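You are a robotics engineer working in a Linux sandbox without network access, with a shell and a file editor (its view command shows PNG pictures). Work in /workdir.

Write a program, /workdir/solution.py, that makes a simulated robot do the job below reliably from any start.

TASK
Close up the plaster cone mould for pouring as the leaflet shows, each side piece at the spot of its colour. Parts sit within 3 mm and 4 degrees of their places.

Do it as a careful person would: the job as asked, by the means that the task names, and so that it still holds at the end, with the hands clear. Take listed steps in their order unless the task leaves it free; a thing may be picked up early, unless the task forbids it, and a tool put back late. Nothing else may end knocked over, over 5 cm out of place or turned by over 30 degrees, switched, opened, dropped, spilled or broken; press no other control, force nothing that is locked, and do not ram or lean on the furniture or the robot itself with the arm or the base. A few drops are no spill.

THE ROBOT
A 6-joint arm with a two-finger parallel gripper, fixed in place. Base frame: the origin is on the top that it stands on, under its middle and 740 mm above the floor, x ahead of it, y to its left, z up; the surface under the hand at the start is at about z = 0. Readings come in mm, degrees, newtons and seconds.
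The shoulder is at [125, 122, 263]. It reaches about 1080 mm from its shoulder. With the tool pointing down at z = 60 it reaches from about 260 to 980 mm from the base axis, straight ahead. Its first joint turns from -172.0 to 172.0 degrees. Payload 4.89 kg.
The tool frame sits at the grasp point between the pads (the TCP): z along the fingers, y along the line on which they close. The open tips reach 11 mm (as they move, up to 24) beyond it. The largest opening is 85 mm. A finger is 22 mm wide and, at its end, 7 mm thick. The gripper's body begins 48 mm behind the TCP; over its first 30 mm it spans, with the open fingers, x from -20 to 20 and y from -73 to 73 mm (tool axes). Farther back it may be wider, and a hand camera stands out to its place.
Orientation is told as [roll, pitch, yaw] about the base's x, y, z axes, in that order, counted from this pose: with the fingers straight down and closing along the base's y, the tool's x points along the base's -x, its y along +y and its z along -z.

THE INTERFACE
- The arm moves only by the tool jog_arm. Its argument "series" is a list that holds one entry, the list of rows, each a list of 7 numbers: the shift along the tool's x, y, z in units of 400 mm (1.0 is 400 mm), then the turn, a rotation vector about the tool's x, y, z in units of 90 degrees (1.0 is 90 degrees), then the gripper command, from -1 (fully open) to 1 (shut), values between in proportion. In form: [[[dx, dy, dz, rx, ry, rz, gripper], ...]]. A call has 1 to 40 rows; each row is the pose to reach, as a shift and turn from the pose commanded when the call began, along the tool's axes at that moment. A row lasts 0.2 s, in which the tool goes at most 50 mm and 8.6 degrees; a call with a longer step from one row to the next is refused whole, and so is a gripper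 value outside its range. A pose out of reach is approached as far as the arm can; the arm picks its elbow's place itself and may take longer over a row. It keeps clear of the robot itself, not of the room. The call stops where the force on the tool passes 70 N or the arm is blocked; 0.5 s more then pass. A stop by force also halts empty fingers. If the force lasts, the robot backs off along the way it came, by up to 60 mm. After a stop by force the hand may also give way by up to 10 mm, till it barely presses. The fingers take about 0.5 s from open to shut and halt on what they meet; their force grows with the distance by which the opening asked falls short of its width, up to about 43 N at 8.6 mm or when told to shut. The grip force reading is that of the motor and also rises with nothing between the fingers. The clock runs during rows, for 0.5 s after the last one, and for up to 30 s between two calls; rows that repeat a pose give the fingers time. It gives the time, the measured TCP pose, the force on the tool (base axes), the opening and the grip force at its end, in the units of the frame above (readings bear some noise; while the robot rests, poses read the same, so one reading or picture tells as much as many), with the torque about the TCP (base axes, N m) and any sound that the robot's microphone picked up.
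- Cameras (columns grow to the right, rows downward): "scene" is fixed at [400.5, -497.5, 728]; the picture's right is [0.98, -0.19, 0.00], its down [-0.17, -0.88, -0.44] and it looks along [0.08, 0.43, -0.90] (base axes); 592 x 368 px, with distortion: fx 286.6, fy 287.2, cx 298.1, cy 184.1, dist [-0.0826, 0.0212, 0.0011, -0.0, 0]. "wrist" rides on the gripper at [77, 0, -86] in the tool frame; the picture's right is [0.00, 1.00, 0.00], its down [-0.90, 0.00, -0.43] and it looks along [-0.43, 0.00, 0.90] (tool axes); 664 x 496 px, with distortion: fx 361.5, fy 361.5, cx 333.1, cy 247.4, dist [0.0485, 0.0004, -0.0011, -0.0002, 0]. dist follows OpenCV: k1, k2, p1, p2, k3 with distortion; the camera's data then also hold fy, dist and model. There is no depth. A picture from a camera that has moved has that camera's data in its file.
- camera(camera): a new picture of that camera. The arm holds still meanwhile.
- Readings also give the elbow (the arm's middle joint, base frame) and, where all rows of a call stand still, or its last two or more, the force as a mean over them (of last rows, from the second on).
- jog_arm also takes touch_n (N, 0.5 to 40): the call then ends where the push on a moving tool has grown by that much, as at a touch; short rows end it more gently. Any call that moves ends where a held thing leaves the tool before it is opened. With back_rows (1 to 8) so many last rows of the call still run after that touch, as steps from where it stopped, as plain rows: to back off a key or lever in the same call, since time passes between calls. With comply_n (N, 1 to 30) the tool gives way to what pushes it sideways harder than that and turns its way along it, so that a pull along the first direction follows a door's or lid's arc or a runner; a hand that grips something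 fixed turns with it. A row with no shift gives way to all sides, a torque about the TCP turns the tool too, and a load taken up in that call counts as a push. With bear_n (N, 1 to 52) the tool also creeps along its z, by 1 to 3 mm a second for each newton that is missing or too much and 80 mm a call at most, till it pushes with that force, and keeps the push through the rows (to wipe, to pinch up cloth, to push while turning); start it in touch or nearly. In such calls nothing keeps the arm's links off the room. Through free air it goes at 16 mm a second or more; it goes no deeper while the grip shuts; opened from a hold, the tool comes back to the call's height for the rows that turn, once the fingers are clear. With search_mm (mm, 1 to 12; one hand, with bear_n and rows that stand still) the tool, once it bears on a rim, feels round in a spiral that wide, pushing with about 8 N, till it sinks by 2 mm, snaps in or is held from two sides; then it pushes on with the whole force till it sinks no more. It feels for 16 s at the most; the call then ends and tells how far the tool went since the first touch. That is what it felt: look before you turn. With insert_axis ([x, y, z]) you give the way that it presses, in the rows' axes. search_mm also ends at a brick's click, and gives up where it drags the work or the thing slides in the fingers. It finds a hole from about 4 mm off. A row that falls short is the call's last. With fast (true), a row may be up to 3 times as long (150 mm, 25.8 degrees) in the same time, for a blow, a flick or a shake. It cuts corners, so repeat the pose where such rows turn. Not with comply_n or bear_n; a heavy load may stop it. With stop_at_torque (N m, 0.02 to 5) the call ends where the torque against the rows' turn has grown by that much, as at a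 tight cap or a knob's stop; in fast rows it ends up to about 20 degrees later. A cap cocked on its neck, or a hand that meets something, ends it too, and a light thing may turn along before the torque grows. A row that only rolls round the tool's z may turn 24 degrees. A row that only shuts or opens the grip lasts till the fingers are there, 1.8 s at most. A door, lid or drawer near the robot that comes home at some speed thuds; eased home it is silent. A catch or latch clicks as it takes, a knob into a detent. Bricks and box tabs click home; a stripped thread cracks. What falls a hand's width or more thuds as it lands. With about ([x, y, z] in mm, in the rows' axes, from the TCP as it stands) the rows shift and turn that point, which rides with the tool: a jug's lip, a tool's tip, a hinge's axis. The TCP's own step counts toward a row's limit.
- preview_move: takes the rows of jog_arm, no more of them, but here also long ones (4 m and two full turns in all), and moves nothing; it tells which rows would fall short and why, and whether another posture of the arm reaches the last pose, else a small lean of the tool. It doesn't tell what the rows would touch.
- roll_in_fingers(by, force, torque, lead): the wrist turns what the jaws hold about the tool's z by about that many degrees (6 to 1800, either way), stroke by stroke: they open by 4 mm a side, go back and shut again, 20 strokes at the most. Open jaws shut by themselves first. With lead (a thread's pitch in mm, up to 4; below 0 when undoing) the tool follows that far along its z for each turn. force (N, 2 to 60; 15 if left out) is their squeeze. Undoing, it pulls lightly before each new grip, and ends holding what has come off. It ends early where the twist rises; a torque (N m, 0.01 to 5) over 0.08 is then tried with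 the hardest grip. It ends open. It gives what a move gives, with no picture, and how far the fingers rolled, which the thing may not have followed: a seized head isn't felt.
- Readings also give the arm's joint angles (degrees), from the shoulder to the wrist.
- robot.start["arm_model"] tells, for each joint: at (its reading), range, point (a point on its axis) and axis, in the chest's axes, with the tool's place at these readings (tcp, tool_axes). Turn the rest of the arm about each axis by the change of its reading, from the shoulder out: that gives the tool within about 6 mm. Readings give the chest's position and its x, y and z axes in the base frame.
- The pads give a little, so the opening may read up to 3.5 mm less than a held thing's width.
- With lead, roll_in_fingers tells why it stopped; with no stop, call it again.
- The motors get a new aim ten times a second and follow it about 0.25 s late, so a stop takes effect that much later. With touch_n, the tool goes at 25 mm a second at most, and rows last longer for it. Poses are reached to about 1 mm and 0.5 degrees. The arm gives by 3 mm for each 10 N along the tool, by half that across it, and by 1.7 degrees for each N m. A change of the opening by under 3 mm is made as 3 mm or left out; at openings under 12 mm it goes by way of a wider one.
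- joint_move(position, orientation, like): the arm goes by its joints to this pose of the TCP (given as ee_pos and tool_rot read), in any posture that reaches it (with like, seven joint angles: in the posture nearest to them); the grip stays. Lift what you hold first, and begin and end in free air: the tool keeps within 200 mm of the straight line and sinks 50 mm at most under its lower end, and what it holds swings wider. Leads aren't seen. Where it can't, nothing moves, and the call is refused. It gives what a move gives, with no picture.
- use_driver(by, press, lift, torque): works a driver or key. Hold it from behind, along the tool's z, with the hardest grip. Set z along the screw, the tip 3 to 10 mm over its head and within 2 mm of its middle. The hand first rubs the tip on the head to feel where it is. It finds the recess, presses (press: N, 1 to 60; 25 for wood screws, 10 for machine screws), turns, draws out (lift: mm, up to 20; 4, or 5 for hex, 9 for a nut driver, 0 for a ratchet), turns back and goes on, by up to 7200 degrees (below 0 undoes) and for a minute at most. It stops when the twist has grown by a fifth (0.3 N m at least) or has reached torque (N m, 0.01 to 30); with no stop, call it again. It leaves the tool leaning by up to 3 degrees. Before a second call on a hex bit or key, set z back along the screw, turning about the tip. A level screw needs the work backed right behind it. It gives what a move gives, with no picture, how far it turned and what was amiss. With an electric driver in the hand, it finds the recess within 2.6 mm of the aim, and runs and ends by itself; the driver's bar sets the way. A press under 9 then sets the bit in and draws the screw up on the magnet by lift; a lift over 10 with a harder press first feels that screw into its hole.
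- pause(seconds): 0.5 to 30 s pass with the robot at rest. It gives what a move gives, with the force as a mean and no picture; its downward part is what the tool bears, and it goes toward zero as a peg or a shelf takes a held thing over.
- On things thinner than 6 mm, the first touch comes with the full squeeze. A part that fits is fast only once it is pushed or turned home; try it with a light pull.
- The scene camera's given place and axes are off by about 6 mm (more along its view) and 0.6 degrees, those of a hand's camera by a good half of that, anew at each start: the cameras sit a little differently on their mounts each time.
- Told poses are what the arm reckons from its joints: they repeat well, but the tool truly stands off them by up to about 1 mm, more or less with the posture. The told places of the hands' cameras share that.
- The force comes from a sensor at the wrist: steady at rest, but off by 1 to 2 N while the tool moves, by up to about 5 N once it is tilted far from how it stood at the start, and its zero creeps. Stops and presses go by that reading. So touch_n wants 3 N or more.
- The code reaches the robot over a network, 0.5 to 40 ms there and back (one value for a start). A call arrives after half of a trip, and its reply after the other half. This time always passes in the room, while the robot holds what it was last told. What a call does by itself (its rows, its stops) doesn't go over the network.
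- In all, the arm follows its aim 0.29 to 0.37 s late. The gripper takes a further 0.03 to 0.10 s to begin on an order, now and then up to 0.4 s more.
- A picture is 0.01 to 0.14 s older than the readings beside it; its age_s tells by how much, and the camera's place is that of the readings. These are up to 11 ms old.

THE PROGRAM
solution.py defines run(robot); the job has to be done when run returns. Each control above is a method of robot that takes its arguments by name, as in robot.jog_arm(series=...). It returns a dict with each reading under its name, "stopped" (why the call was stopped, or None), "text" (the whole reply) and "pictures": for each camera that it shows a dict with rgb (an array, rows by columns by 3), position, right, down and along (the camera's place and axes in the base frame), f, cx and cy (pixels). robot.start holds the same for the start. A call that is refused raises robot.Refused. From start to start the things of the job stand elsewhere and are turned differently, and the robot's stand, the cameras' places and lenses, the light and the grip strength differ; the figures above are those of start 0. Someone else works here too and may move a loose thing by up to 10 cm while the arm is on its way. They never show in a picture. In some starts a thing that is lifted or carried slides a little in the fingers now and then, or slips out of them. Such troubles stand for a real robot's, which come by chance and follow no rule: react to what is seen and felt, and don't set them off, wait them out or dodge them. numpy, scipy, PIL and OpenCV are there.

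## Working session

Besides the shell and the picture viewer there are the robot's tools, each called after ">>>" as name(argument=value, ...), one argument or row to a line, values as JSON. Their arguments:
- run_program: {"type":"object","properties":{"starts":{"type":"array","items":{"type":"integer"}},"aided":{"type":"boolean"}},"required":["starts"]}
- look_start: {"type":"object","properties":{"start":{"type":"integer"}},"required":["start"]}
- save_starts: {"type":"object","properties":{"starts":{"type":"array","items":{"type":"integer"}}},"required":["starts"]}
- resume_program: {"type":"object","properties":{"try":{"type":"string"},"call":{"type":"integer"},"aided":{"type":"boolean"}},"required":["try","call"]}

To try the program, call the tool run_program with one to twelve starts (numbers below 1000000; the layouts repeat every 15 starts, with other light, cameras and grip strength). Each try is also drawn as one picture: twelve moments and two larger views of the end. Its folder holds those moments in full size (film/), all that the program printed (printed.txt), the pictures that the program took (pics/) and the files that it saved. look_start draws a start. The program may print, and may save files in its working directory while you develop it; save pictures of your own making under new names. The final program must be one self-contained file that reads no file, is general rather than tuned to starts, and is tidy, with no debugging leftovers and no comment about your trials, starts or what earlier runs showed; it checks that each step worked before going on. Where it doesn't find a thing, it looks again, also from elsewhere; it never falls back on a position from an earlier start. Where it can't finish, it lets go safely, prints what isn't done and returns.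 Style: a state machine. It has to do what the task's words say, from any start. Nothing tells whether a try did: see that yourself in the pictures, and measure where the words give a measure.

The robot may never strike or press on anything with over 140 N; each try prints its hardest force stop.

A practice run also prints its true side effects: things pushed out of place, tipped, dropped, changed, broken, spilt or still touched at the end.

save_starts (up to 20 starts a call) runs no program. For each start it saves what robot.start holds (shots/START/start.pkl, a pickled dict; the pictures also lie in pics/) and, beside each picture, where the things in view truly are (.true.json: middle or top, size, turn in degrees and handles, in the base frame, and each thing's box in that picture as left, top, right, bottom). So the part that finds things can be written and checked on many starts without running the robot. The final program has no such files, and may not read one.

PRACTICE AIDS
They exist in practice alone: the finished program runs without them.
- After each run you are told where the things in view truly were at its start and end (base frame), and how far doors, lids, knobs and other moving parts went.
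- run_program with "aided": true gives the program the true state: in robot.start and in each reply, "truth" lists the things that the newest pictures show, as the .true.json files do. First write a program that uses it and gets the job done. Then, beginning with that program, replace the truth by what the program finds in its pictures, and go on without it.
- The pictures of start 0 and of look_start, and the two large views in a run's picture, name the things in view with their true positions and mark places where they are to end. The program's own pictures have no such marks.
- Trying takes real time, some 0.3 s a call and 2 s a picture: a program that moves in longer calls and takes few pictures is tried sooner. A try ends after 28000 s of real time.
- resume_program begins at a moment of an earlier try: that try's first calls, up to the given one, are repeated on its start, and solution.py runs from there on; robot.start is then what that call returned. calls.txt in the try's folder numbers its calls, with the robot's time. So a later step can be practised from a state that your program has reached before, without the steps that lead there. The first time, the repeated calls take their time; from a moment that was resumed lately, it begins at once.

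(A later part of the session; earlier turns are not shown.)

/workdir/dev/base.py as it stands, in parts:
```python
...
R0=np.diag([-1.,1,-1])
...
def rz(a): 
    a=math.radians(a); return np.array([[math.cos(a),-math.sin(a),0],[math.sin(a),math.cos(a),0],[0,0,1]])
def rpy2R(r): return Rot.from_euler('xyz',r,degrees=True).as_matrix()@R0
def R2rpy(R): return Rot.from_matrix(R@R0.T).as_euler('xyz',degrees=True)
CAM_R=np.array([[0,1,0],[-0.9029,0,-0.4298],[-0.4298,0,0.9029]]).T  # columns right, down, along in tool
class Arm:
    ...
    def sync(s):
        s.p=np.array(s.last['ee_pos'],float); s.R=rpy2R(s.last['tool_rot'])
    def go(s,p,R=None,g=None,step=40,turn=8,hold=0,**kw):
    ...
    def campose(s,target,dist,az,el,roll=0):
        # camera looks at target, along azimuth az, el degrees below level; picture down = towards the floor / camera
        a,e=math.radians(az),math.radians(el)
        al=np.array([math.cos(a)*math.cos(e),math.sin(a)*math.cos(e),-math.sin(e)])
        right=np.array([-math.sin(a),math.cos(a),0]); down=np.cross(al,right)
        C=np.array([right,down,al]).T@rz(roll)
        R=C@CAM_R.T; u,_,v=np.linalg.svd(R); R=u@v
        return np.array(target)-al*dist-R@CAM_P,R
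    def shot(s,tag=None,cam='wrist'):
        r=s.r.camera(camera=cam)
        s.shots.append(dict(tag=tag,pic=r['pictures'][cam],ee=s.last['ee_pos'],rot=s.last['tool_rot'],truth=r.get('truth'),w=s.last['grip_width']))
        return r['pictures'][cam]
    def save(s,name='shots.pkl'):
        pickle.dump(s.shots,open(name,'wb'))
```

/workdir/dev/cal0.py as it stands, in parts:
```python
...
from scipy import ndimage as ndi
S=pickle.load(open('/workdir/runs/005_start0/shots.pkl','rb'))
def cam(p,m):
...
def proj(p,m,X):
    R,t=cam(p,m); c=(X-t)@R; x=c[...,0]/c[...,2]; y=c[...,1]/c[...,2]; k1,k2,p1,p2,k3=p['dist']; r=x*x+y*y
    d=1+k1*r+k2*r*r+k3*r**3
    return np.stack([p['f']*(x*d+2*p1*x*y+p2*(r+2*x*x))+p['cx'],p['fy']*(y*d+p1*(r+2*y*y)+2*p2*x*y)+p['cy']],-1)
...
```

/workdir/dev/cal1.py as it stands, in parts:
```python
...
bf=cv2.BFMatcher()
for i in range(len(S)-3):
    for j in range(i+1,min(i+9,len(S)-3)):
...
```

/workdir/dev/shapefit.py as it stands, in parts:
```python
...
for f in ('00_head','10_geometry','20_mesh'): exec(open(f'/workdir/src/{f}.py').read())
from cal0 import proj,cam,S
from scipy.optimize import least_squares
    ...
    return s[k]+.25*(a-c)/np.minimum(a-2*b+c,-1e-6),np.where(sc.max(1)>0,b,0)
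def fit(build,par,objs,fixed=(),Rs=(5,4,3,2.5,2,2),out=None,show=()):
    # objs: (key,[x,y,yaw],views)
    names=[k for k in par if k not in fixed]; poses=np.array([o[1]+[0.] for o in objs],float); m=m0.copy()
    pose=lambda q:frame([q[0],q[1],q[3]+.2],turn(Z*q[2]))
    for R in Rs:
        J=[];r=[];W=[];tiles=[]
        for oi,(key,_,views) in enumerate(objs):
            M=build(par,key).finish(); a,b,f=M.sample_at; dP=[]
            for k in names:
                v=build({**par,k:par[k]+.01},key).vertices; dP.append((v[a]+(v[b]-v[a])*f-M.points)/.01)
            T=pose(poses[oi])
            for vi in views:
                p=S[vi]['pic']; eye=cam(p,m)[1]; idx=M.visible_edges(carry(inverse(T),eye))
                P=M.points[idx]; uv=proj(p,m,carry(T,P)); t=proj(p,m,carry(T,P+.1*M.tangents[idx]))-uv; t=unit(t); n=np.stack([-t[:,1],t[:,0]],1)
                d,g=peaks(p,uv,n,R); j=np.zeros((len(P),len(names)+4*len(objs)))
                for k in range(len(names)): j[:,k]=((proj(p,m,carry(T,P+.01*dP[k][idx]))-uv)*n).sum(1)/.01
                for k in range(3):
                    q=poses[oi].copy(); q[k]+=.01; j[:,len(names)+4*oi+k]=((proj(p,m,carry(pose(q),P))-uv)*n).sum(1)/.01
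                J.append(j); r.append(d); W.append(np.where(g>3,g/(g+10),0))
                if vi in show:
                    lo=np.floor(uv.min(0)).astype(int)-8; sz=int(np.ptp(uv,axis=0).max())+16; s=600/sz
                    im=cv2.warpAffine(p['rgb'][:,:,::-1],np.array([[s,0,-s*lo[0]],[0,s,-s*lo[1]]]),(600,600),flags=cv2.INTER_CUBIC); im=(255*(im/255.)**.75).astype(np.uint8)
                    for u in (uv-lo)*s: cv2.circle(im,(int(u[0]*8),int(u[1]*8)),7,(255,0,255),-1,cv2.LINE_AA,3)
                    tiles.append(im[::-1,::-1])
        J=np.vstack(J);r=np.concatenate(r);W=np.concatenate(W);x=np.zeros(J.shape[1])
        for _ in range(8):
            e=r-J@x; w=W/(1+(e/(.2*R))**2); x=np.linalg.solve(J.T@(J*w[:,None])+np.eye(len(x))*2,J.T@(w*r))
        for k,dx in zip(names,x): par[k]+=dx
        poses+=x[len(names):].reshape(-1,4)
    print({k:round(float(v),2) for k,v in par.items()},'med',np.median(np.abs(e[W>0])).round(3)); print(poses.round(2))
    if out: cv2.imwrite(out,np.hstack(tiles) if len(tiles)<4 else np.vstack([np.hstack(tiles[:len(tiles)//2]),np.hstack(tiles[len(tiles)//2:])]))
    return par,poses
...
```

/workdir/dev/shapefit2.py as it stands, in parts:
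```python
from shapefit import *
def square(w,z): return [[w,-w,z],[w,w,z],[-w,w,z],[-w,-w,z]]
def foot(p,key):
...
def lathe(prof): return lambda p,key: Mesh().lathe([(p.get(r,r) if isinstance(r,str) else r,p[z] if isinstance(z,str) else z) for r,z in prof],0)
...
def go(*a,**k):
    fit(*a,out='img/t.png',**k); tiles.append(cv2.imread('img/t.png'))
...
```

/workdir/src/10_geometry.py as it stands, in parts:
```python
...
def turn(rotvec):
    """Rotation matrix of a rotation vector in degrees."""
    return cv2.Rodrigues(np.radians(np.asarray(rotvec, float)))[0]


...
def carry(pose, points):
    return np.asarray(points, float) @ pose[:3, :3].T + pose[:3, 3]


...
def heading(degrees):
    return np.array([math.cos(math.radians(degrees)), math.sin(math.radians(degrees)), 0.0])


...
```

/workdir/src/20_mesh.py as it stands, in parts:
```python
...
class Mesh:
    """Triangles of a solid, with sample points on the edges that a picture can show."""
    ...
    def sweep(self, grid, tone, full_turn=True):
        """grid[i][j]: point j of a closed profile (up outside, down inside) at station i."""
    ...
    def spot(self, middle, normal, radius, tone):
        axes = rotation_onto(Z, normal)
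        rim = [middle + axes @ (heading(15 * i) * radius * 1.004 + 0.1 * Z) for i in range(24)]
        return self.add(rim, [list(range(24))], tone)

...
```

View /workdir/dev/img/z.png

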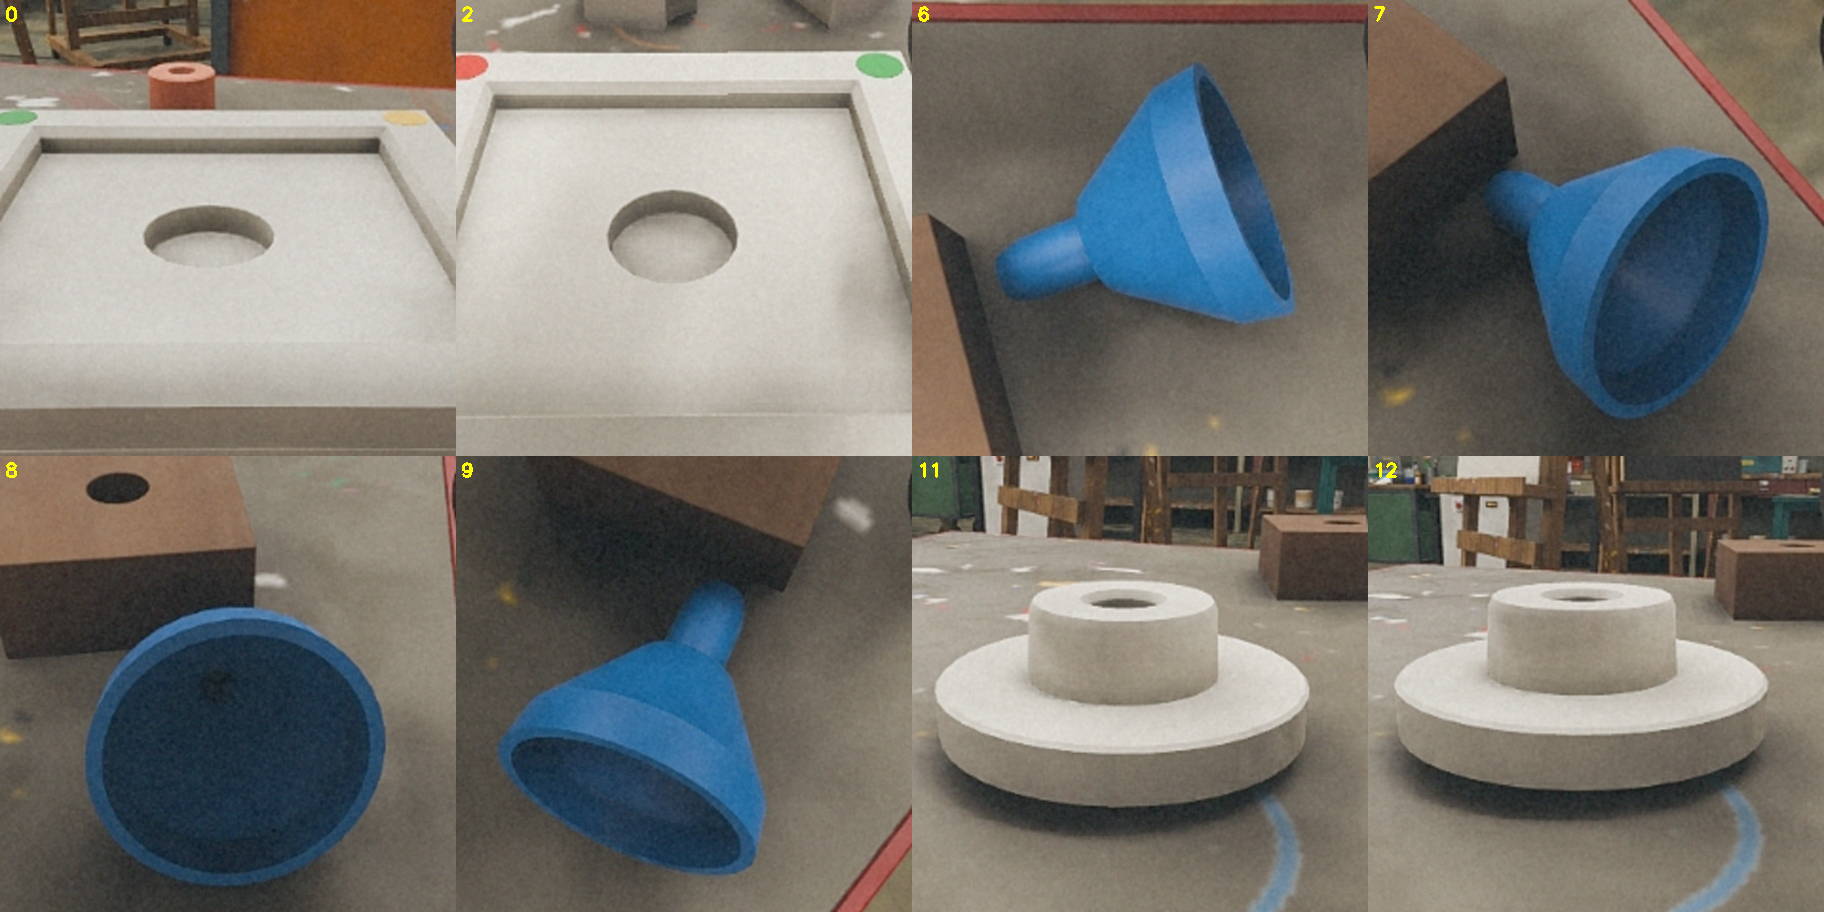

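View /workdir/dev/img/z2.png

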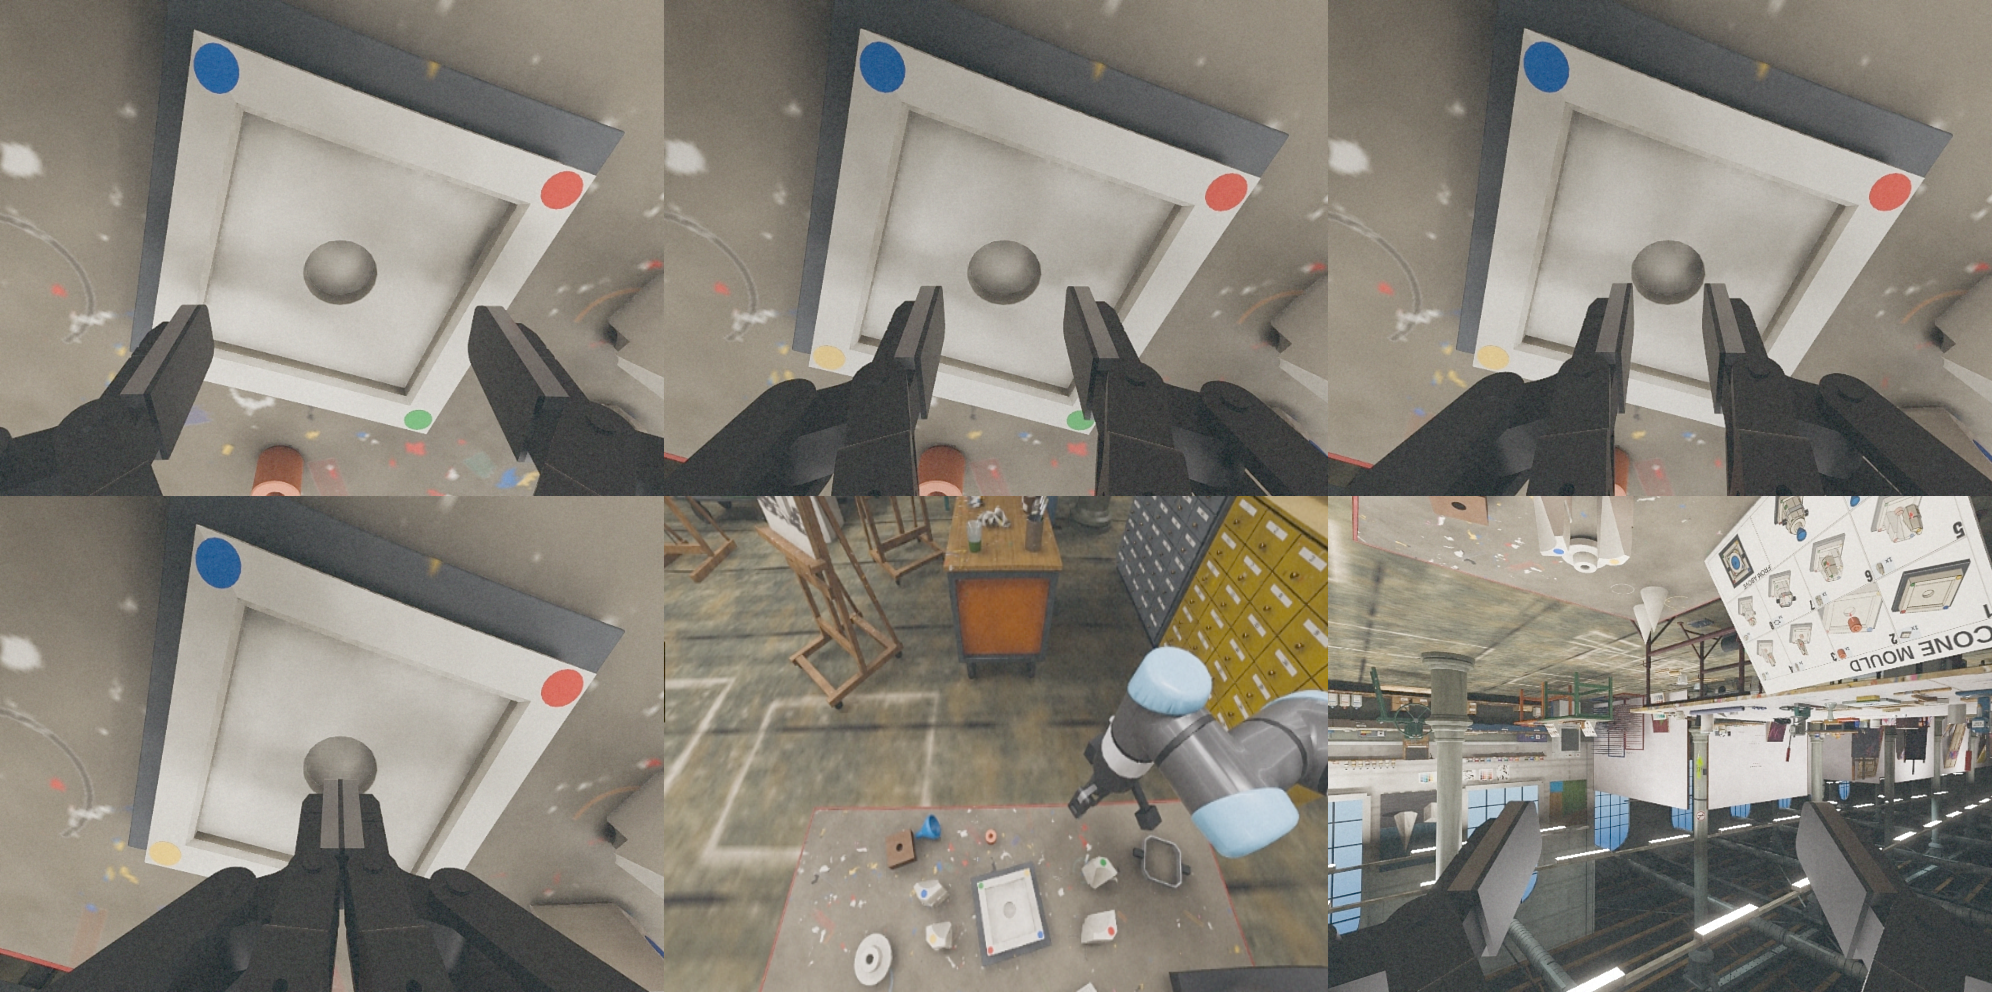

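```bash
cd /workdir/dev; sed -e 's#runs/005_start0#runs/006_start13#' cal0.py > cal0b.py; sed -e 's/from cal0 /from cal0b /; s/m0.npy/m13.npy/; s/len(S)-3/len(S)-12/g; s/<12 and/<14 and/' cal1.py > cal1b.py; python3 cal1b.py; sed -e 's/from cal0 /from cal0b /; s/m0.npy/m13.npy/' shapefit.py > shapefitb.py
cat > shapefit3.py <<'E'
from shapefitb import *
src=open('shapefit2.py').read(); exec(src[src.index('def square'):src.index('go(foot')])
def foot(p,key):
    M=Mesh().box((-p['pw'],-p['pw'],0),(p['pw'],p['pw'],p['pz']),2)
    prof=[(p['w'],p['pz']),(p['w'],p['H']),(p['i2'],p['H']),(p['i1'],p['z2']),(p['i1'],p['fz'])]
    M.sweep(np.array([square(*q) for q in prof]).transpose(1,0,2),0)
    M.lathe([(66,p['fz']-1),(66,p['fz']),(p['hr'],p['fz']),(p['hr'],p['hz']),(0.1,p['hz']),(0.1,p['pz']+1)],0)
    for q in range(4): M.spot(heading(45+90*q)*p['sr']*2**.5+Z*p['H'],Z,p['s'],1)
    return M
go(foot,dict(pw=85,pz=14,w=68,H=36,i2=54,i1=51,z2=32,fz=28,hr=15.6,hz=20,sr=60,s=6.7),[('f',[271,472,101],[0,1,2,3,4,5,14])],show=(0,1),Rs=(6,5,4,3,3,2.5,2,2,2))
L=lathe([('s0',0),('s1','z0'),('s1','z1'),('n','z1'),('R2','z2'),('R','H'),('Ri','H'),('Ri2','z3'),(4.4,24),(4,0)])
def fun(p,key):
    M=L(p,key); M.vertices=(M.vertices-31*Z)@turn(Y*p['tilt']).T+Z*p['lift']; return M
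go(fun,dict(s0=6,s1=7.5,z0=3,z1=22,n=12,R2=28,R=29,z2=52,H=62,Ri=25.9,Ri2=25.5,z3=51,tilt=68,lift=17),[('c',[442,702,20],range(6,10))],show=(6,7,8,9)[:2],Rs=(14,12,10,8,6,5,4,3,3,2.5,2,2,2),fixed=('H',))
go(lathe([(30,0),(31,'z0'),('R','z0'),('R','z1'),('R2','z2'),('K','z2'),('K','z4'),('K2','H'),('b2','H'),('b','z3'),('b',0)]),dict(z0=6,R=44,z1=16.5,R2=43,z2=17.5,K=21,K2=20.3,z4=35,H=36,b2=10,b=8.5,z3=34),[('c',[185,800,0],range(10,13))],show=(10,12),Rs=(6,5,4,3,3,2.5,2,2,2))
o=np.hstack(tiles); cv2.imwrite('img/z.png',np.vstack([o[:,:1800],o[:,1800:]]))
E
python3 shapefit3.py
```

```text
7 81
[-1.6170e+00  8.7600e-01  3.9908e+01 -1.6500e-01 -2.5100e-01 -2.5000e-02
  6.5000e+00] 0.23264772445969584
[-1.29200e+00  2.02300e+00  1.10553e+02  1.26300e+00  3.20000e-02
 -1.60000e-02  1.73660e+01 -1.07310e+01] 0.29355706276871274
{'pw': 86.94, 'pz': 12.03, 'w': 68.04, 'H': 34.93, 'i2': 54.62, 'i1': 52.13, 'z2': 34.27, 'fz': 27.53, 'hr': 11.89, 'hz': 21.94, 'sr': 60.54, 's': 6.89} med 0.529
[[271.86 472.51 101.29   0.  ]]
{'s0': 8.93, 's1': 6.92, 'z0': 3.55, 'z1': 22.65, 'n': 11.32, 'R2': 27.63, 'R': 26.57, 'z2': 52.72, 'H': 62.0, 'Ri': 26.56, 'Ri2': 24.12, 'z3': 48.24, 'tilt': 65.02, 'lift': 17.13} med 0.658
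[[441.77 702.78  19.34   0.  ]]
{'z0': 7.52, 'R': 43.36, 'z1': 16.49, 'R2': 42.08, 'z2': 18.76, 'K': 19.19, 'K2': 18.99, 'z4': 35.21, 'H': 36.64, 'b2': 11.17, 'b': 7.55, 'z3': 33.32} med 0.659
[[ 1.8335e+02  7.9889e+02 -1.6000e-01  0.0000e+00]]
```

View /workdir/dev/img/z.png

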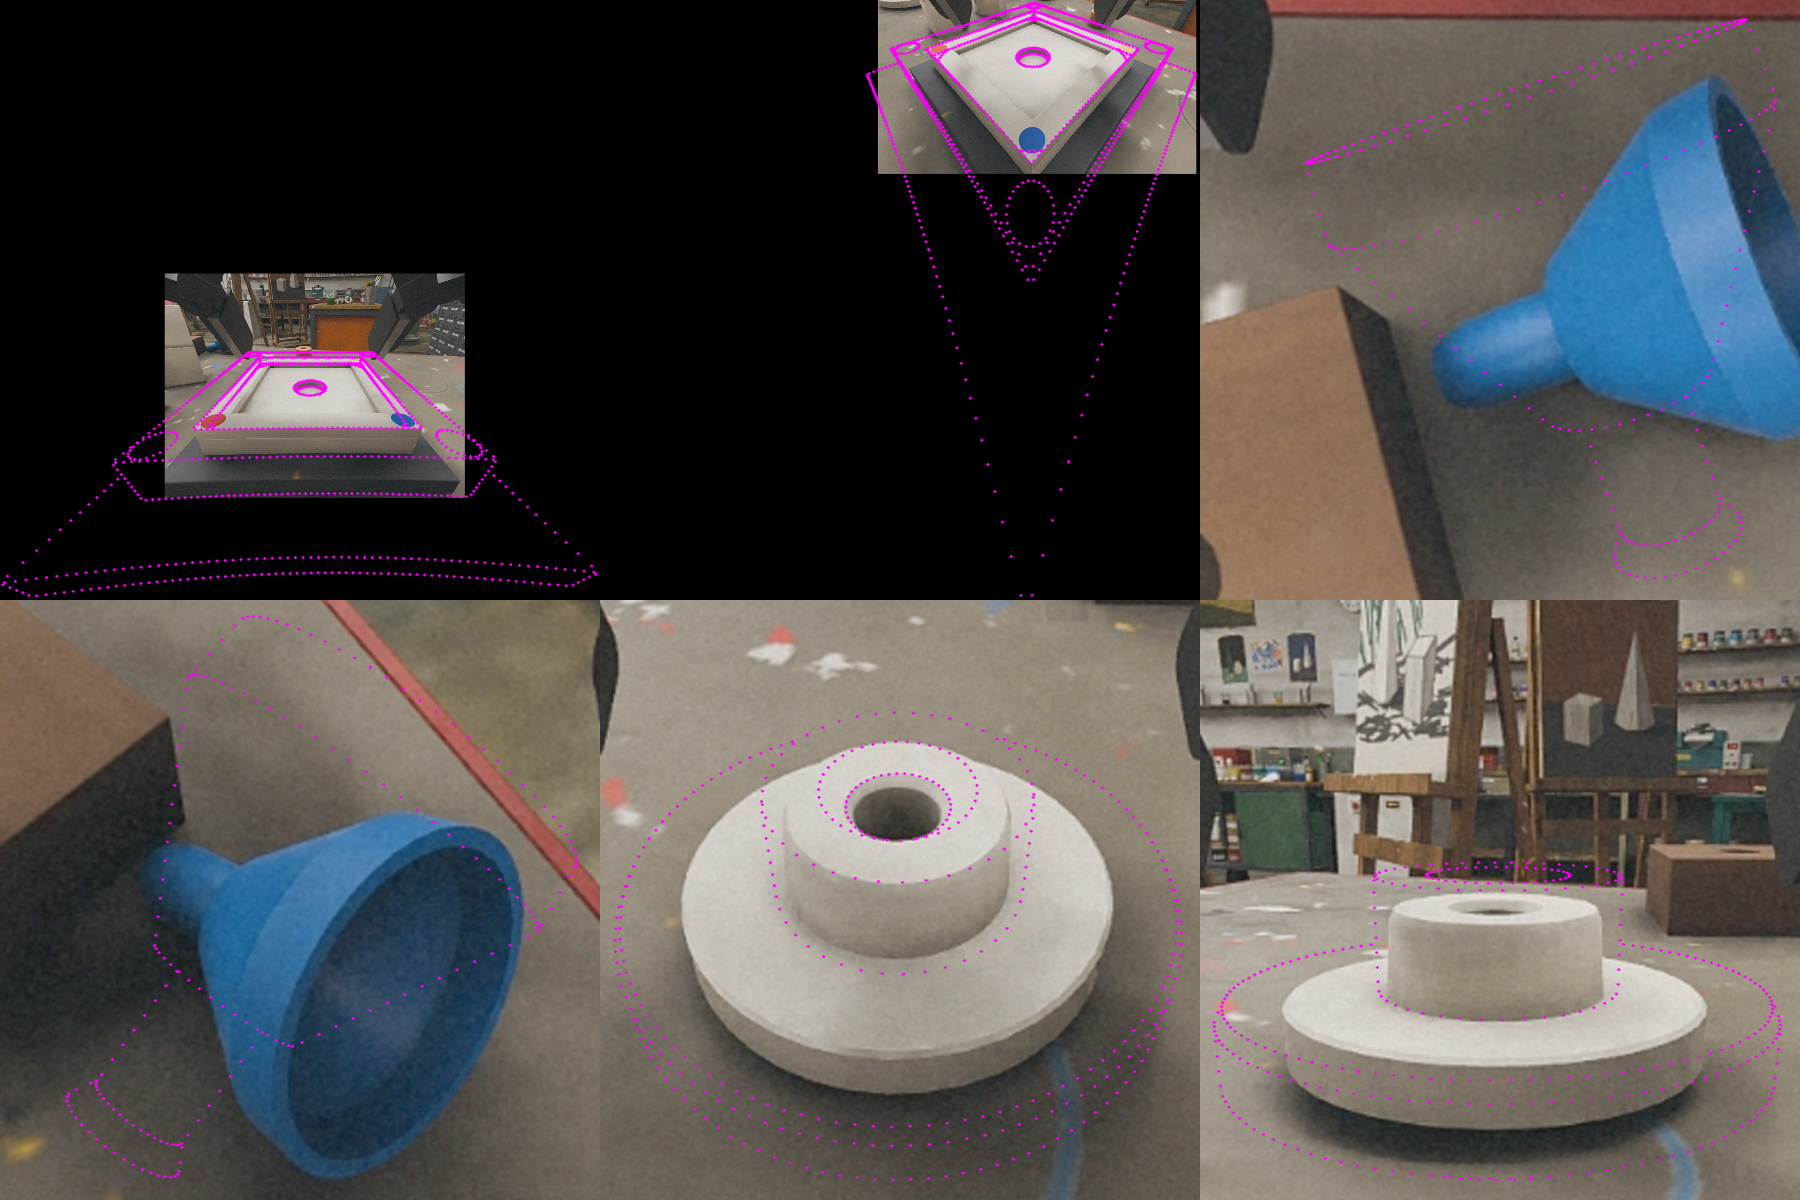

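```bash
cd /workdir/dev; python3 - <<'E'
import numpy as np
np.save('m13.npy',np.zeros(6))
s=open('shapefitb.py').read()
s=s.replace("out=None,show=()):","out=None,show=(),mount=False):").replace("m=m0.copy()","m=m0")
s=s.replace("j=np.zeros((len(P),len(names)+4*len(objs)))","j=np.zeros((len(P),len(names)+4*len(objs)+6))\n                for k in range(6*mount): j[:,k-6]=((proj(p,m+.01*np.eye(6)[k],carry(T,P))-uv)*n).sum(1)/.01")
s=s.replace("poses+=x[len(names):].reshape(-1,4)","poses+=x[len(names):-6].reshape(-1,4); m+=x[-6:]")
s=s.replace("print(poses.round(2))","print(poses.round(2),m.round(2))")
open('shapefitb.py','w').write(s)
s=open('shapefit3.py').read()
s=s.replace("go(foot,dict(pw=85,pz=14,w=68,H=36,i2=54,i1=51,z2=32,fz=28,hr=15.6,hz=20,sr=60,s=6.7),[('f',[271,472,101],[0,1,2,3,4,5,14])],show=(0,1),Rs=(6,5,4,3,3,2.5,2,2,2))",
"""par=dict(pw=85,pz=14,w=68,H=36,i2=54,i1=51,z2=32,fz=28,hr=15.6,hz=20,sr=60,s=6.7)
_,q=fit(foot,par,[('f',[271,472,101],[0,1,2,3,4,5,14])],Rs=(12,10,8,6,5,4,3,3),fixed=list(par),mount=True)
go(foot,par,[('f',list(q[0,:3]),[0,1,2,3,4,5,14])],show=(2,3),Rs=(4,3,3,2.5,2,2,2),mount=True,fixed=('H','w'))""")
s=s.replace("[442,702,20]","[442,702,-68]").replace("go(fun,dict(s0=6,s1=7.5,z0=3,z1=22,n=12,R2=28,R=29,z2=52,H=62,Ri=25.9,Ri2=25.5,z3=51,tilt=68,lift=17),[('c',[442,702,-68],range(6,10))],show=(6,7,8,9)[:2],Rs=(14,12,10,8,6,5,4,3,3,2.5,2,2,2),fixed=('H',))",
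"""par=dict(s0=6,s1=7.5,z0=3,z1=22,n=12,R2=28,R=29,z2=52,H=62,Ri=25.9,Ri2=25.5,z3=51,tilt=68,lift=17)
_,q=fit(fun,par,[('c',[442,702,-68],range(6,10))],Rs=(14,12,10,8,6,5,4,3,3),fixed=list(par)[:-2])
go(fun,par,[('c',list(q[0,:3]),range(6,10))],show=(6,9),Rs=(4,4,3,3,2.5,2,2,2),fixed=('H',))""")
open('shapefit3.py','w').write(s)
E
python3 shapefit3.py
```

```text
{'pw': 85.0, 'pz': 14.0, 'w': 68.0, 'H': 36.0, 'i2': 54.0, 'i1': 51.0, 'z2': 32.0, 'fz': 28.0, 'hr': 15.6, 'hz': 20.0, 'sr': 60.0, 's': 6.7} med 0.54
[[271.81 472.82 101.26   0.  ]] [-1.52  1.    1.72 -0.19 -0.36 -0.07]
{'pw': 84.64, 'pz': 14.1, 'w': 68.0, 'H': 36.0, 'i2': 52.91, 'i1': 50.74, 'z2': 32.96, 'fz': 27.96, 'hr': 15.44, 'hz': 20.04, 'sr': 60.16, 's': 6.78} med 0.277
[[271.81 472.8  101.23   0.  ]] [-1.62  0.86  1.93 -0.23 -0.33 -0.04]
{'s0': 6.0, 's1': 7.5, 'z0': 3.0, 'z1': 22.0, 'n': 12.0, 'R2': 28.0, 'R': 29.0, 'z2': 52.0, 'H': 62.0, 'Ri': 25.9, 'Ri2': 25.5, 'z3': 51.0, 'tilt': 68.49, 'lift': 17.2} med 0.314
[[443.45 703.1  -72.88   0.  ]] [-1.62  0.86  1.93 -0.23 -0.33 -0.04]
{'s0': 6.18, 's1': 7.91, 'z0': 5.72, 'z1': 21.48, 'n': 9.76, 'R2': 27.91, 'R': 28.89, 'z2': 51.93, 'H': 62.0, 'Ri': 25.85, 'Ri2': 25.57, 'z3': 51.51, 'tilt': 68.4, 'lift': 17.27} med 0.192
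[[443.42 703.07 -72.84   0.  ]] [-1.62  0.86  1.93 -0.23 -0.33 -0.04]
{'z0': 6.37, 'R': 43.85, 'z1': 17.33, 'R2': 43.9, 'z2': 17.42, 'K': 20.99, 'K2': 20.97, 'z4': 36.32, 'H': 36.32, 'b2': 10.03, 'b': 8.47, 'z3': 34.25} med 0.149
[[1.8553e+02 8.0029e+02 1.3000e-01 0.0000e+00]] [-1.62  0.86  1.93 -0.23 -0.33 -0.04]
```

View /workdir/dev/img/z.png

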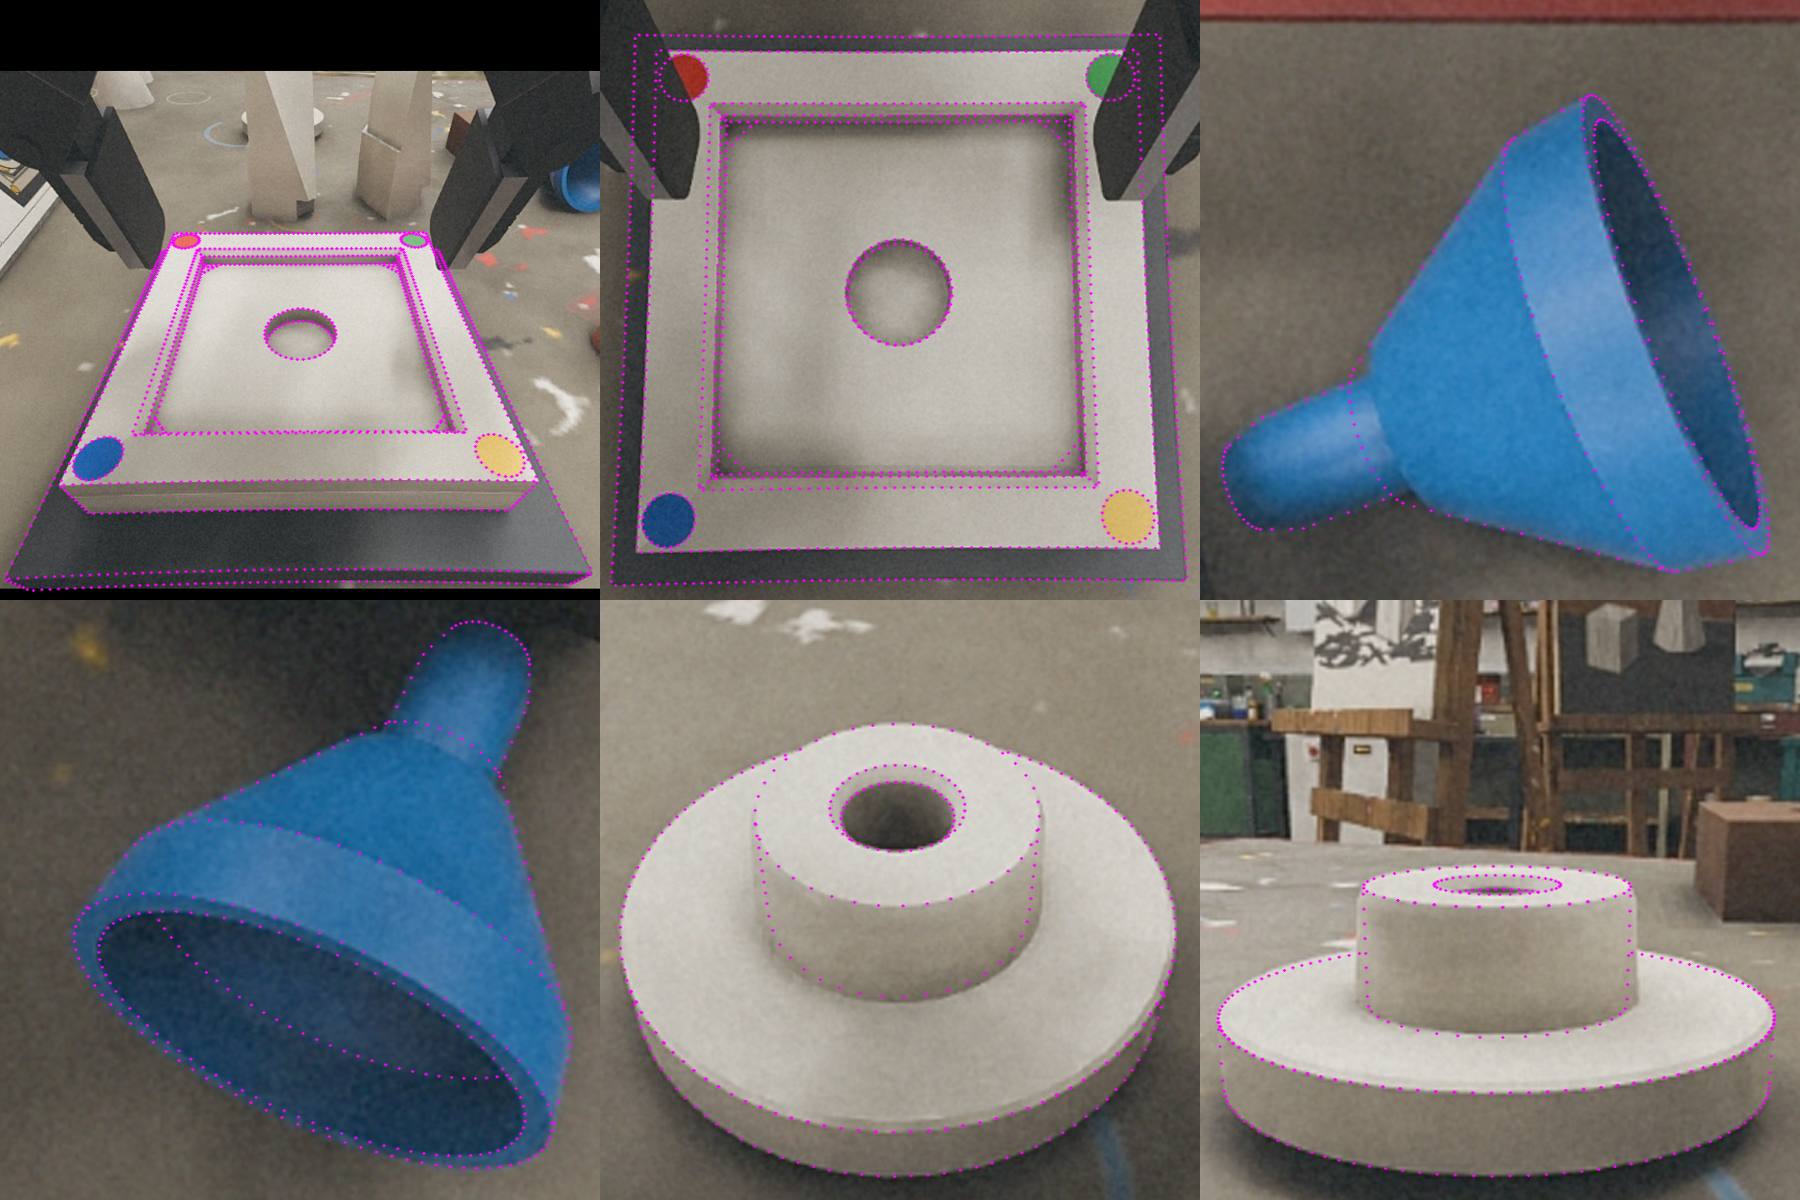

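```bash
cd /workdir; python3 - <<'E'
import pickle,numpy as np,sys
sys.path.insert(0,'dev')
from base import *
for i in range(15):
    s=pickle.load(open(f'shots/{i}/start.pkl','rb')); m=s['arm_model']; P=np.array(m['point'])
    print(i,P[0],np.linalg.norm(np.diff(np.vstack([P,m['tcp']]),axis=0),axis=1).round(1),s['chest position'],m['range'][0],m['range'][6])
S=pickle.load(open('runs/005_start0/shots.pkl','rb'))
d=np.array([np.r_[rpy2R(s['rot']).T@(s['pic']['position']-s['ee']),Rot.from_matrix(CAM_R.T@rpy2R(s['rot']).T@np.array([s['pic'][k] for k in('right','down','along')]).T).as_rotvec(degrees=True)] for s in S[:68]])
print(d.mean(0).round(2),d.std(0).round(2))
E
cat > dev/ex4.py <<'E'
def run(robot):
    a=Arm(robot)
    a.go([484,-378,150],rz(-30)@R0,hold=2)
    def rep(t): print(t,(np.array(a.last['ee_pos'])-a.p).round(2),(np.array(a.last['tool_rot'])-R2rpy(a.R)).round(2),a.last['wrist_force'],a.last['t'])
    rep('arrive')
    for k in range(3): a.go(a.p,hold=1); rep('hold')
    for d in ([.3,0,0],)*4+([-.3,0,0],)*4+([0,.3,0],)*3+([0,-1,0],)*2+([0,0,-.5],)*3+([0,0,-20],[0,0,20],[20,0,0],[-20,0,0]):
        a.go(a.p+d); rep(d)
    a.go(a.p,hold=3); rep('hold')
    a.go([484,-378,60],g=1); a.go([484,-378,30],step=3,touch_n=4); print(a.last['text']); 
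    a.last=robot.pause(seconds=.5); print(a.last['text'])
    a.go([484,-378,200],g=-1); rep('up')
    print(robot.preview_move(series=[[[0,0,-.1,0,0,0,-1],[-2,0,-.1,0,0,0,-1]]]))
    a.go([400,-497,180],hold=1); a.go([400,-497,480],step=10); rep('through camera'); print(a.last['text'])
    a.go([400,-497,300]); a.go([450,-300,300]);  a.go([450,-300,300],rz(-110)@R0)
    p,R=a.campose([400,-497,568],300,-110,-5); a.go([450,-300,450],R,hold=2); a.shot('up'); print(a.last['text']); a.save()
E
cat dev/base.py dev/ex4.py > solution.py
```

```text
0 [60.  0.  0.] [138.    0.  444.7 392.  127.  141.4 142. ] [-0.0, -0.0, 263.1] [-170.0, 170.0] [-175.0, 175.0]
1 [60.  0.  0.] [138.    0.  444.8 392.1 127.  141.4 142.1] [-0.1, 0.1, 262.9] [-170.0, 170.0] [-175.0, 175.0]
2 [60.  0.  0.] [138.    0.  444.8 392.  127.  141.4 142. ] [0.1, -0.1, 263.1] [-170.0, 170.0] [-175.0, 175.0]
3 [60.  0.  0.] [138.    0.  444.8 392.  127.1 141.3 142.1] [-0.1, -0.1, 263.0] [-170.0, 170.0] [-175.0, 175.0]
4 [60.  0.  0.] [138.    0.  444.8 392.1 127.  141.4 142. ] [0.0, 0.1, 262.9] [-170.0, 170.0] [-175.0, 175.0]
5 [60.  0.  0.] [138.    0.  444.8 392.  127.  141.4 142.1] [-0.1, 0.0, 263.0] [-170.0, 170.0] [-175.0, 175.0]
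6 [60.  0.  0.] [138.    0.  444.8 392.  127.  141.4 142. ] [0.0, -0.1, 262.9] [-170.0, 170.0] [-175.0, 175.0]
7 [60.  0.  0.] [138.    0.  444.8 392.  127.  141.3 142.1] [-0.0, 0.1, 262.9] [-170.0, 170.0] [-175.0, 175.0]
8 [60.  0.  0.] [138.    0.  444.8 392.  127.  141.5 142. ] [0.2, 0.0, 263.0] [-170.0, 170.0] [-175.0, 175.0]
9 [60.  0.  0.] [138.    0.  444.8 392.  127.1 141.5 142. ] [-0.0, 0.1, 263.0] [-170.0, 170.0] [-175.0, 175.0]
10 [60.  0.  0.] [138.    0.  444.8 392.  127.1 141.4 142.1] [-0.0, -0.1, 263.0] [-170.0, 170.0] [-175.0, 175.0]
11 [60.  0.  0.] [138.    0.  444.7 392.  127.1 141.5 142. ] [0.0, 0.1, 263.1] [-170.0, 170.0] [-175.0, 175.0]
12 [60.  0.  0.] [138.    0.  444.8 392.  127.1 141.4 142. ] [-0.0, -0.2, 263.2] [-170.0, 170.0] [-175.0, 175.0]
13 [60.  0.  0.] [138.    0.  444.8 392.  127.  141.5 142. ] [0.1, -0.1, 262.9] [-170.0, 170.0] [-175.0, 175.0]
14 [60.  0.  0.] [138.    0.  444.8 392.  127.  141.4 142. ] [-0.0, 0.1, 263.0] [-170.0, 170.0] [-175.0, 175.0]
[ 7.683e+01 -6.000e-02 -8.638e+01 -3.000e-02  1.000e-02 -2.000e-02] [0.4  0.4  0.18 0.04 0.04 0.03]
```

>>> run_program(
  starts=[12],
)

```text
start 12: the program ran to its end; ended at 48 s after 37 calls; force stops 1, the hardest at 70 N; side effects: none; picture: runs/007_start12/film.png
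truly, at the start (base frame, mm): mould foot middle [484.0, -378.0, 18.0], turned 179.0 degrees; mould tip insert middle [447.0, -242.0, 12.0], turned 129.0 degrees; red spotted mould piece middle [323.0, -206.0, 48.0], turned 67.0 degrees; blue spotted mould piece middle [682.0, -333.0, 48.0], turned -13.0 degrees; yellow spotted mould piece middle [735.0, -106.0, 48.0], turned 156.0 degrees; green spotted mould piece middle [279.0, -381.0, 48.0], turned -56.0 degrees; mould hoop middle [106.0, -311.0, 9.0], turned 159.0 degrees; mould cover middle [914.0, -382.0, 18.0], turned 166.0 degrees; pouring funnel middle [707.0, -457.0, 31.0], turned -153.0 degrees; leaflet middle [459.0, -13.0, 133.0], turned 1.0 degrees; drilled block middle [770.0, -385.0, 16.0], turned 0.0 degrees
truly, at the end (base frame, mm): mould foot middle [483.0, -379.0, 18.0], turned 178.0 degrees; mould tip insert middle [447.0, -242.0, 12.0], turned 129.0 degrees; red spotted mould piece middle [323.0, -206.0, 48.0], turned 67.0 degrees; blue spotted mould piece middle [682.0, -333.0, 48.0], turned -13.0 degrees; yellow spotted mould piece middle [735.0, -106.0, 48.0], turned 156.0 degrees; green spotted mould piece middle [279.0, -381.0, 48.0], turned -56.0 degrees; mould hoop middle [106.0, -311.0, 9.0], turned 159.0 degrees; mould cover middle [914.0, -382.0, 18.0], turned 166.0 degrees; pouring funnel middle [707.0, -457.0, 31.0], turned -153.0 degrees; leaflet middle [477.0, -27.0, 133.0], turned 2.0 degrees
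e: [-2.1, 1.4, 3.3]
torque: [-0.13, -0.04, -0.01]
grip_width: 0.0
grip_force: 0.1
joint angles: [-55.4, 34.1, 0.0, 112.8, 146.8, 89.9, -25.4]
elbow: [201.0, -192.0, 615.0]
joints allow a turn about the tool's z of: [200.0, -150.0]
the upper arm leant on something, up to 6 N
chest position: [-0.0, -0.2, 263.2]
chest axes: [[1.0, 0.0, 0.0001], [0.0, 1.0, 0.0], [-0.0001, 0.0, 1.0]]
stops so far: 1, the hardest at 70 N
stopped in row 8: the force on the tool passed its limit at 70 N (the readings are from after the stop); the commanded pose is now the measured one
t: 29.4
ee_pos: [484.0, -377.3, 43.9]
tool_rot: [0.2, 0.0, -30.0]
wrist_force: [-0.7, 1.0, 0.5]
mean force: [-0.84, 0.85, 0.78]
torque: [-0.13, -0.06, 0.0]
grip_width: 0.0
grip_force: 0.1
joint angles: [-55.4, 34.1, 0.0, 112.8, 146.9, 89.9, -25.4]
elbow: [201.0, -192.0, 615.0]
chest position: [-0.0, -0.2, 263.2]
chest axes: [[1.0, 0.0, 0.0], [0.0, 1.0, 0.0], [0.0, 0.0, 1.0]]
stops so far: 1, the hardest at 70 N
up [ 0.2  0.  -0.1] [ 0.  -0.2 -0. ] [-0.7, 1.0, -0.6] 30.9
{'stopped': None, 'text': 'would fall short: row 2 (row 2: joint 3 at its end (1 is at the shoulder); short by 466.0 mm and 0.0 degrees; no clear posture reaches the last pose from here)', 'would fall short': 'row 2 (row 2: joint 3 at its end (1 is at the shoulder); short by 466.0 mm and 0.0 degrees; no clear posture reaches the last pose from here)', 'pictures': {}}
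through camera [-0.6  0.4 -0.2] [ 0.  -0.2 -0. ] [-0.4, 0.6, -0.5] 39.4
t: 39.4
ee_pos: [399.4, -496.6, 479.8]
tool_rot: [0.2, -0.1, -30.0]
wrist_force: [-0.4, 0.6, -0.5]
torque: [-0.1, -0.06, -0.01]
grip_width: 84.7
grip_force: 0.2
joint angles: [-68.6, 13.2, 0.0, 70.2, 83.3, 89.8, -38.6]
elbow: [101.9, -88.0, 677.1]
joints allow a turn about the tool's z of: [210.0, -130.0]
chest position: [-0.0, -0.2, 263.2]
chest axes: [[1.0, 0.0, 0.0], [0.0, 1.0, 0.0], [0.0, 0.0, 1.0]]
stops so far: 1, the hardest at 70 N
t: 48.2
ee_pos: [449.5, -299.2, 424.3]
tool_rot: [0.5, -57.4, -110.2]
wrist_force: [0.1, -0.3, -2.6]
torque: [-0.4, 0.13, 0.01]
grip_width: 84.7
grip_force: 0.0
joint angles: [-29.8, -0.5, 0.0, 114.5, 129.4, 146.0, 71.9]
elbow: [60.9, 8.0, 688.0]
out of reach, approached as far as the arm can: row 8 (row 8: the arm would meet the robot's body; short by 9.0 mm and 4.0 degrees)
joints allow a turn about the tool's z of: [100.0, 0.0]
chest position: [-0.0, -0.2, 263.2]
chest axes: [[1.0, 0.0, 0.0], [0.0, 1.0, 0.0], [0.0, 0.0, 1.0]]
stops so far: 1, the hardest at 70 N
```

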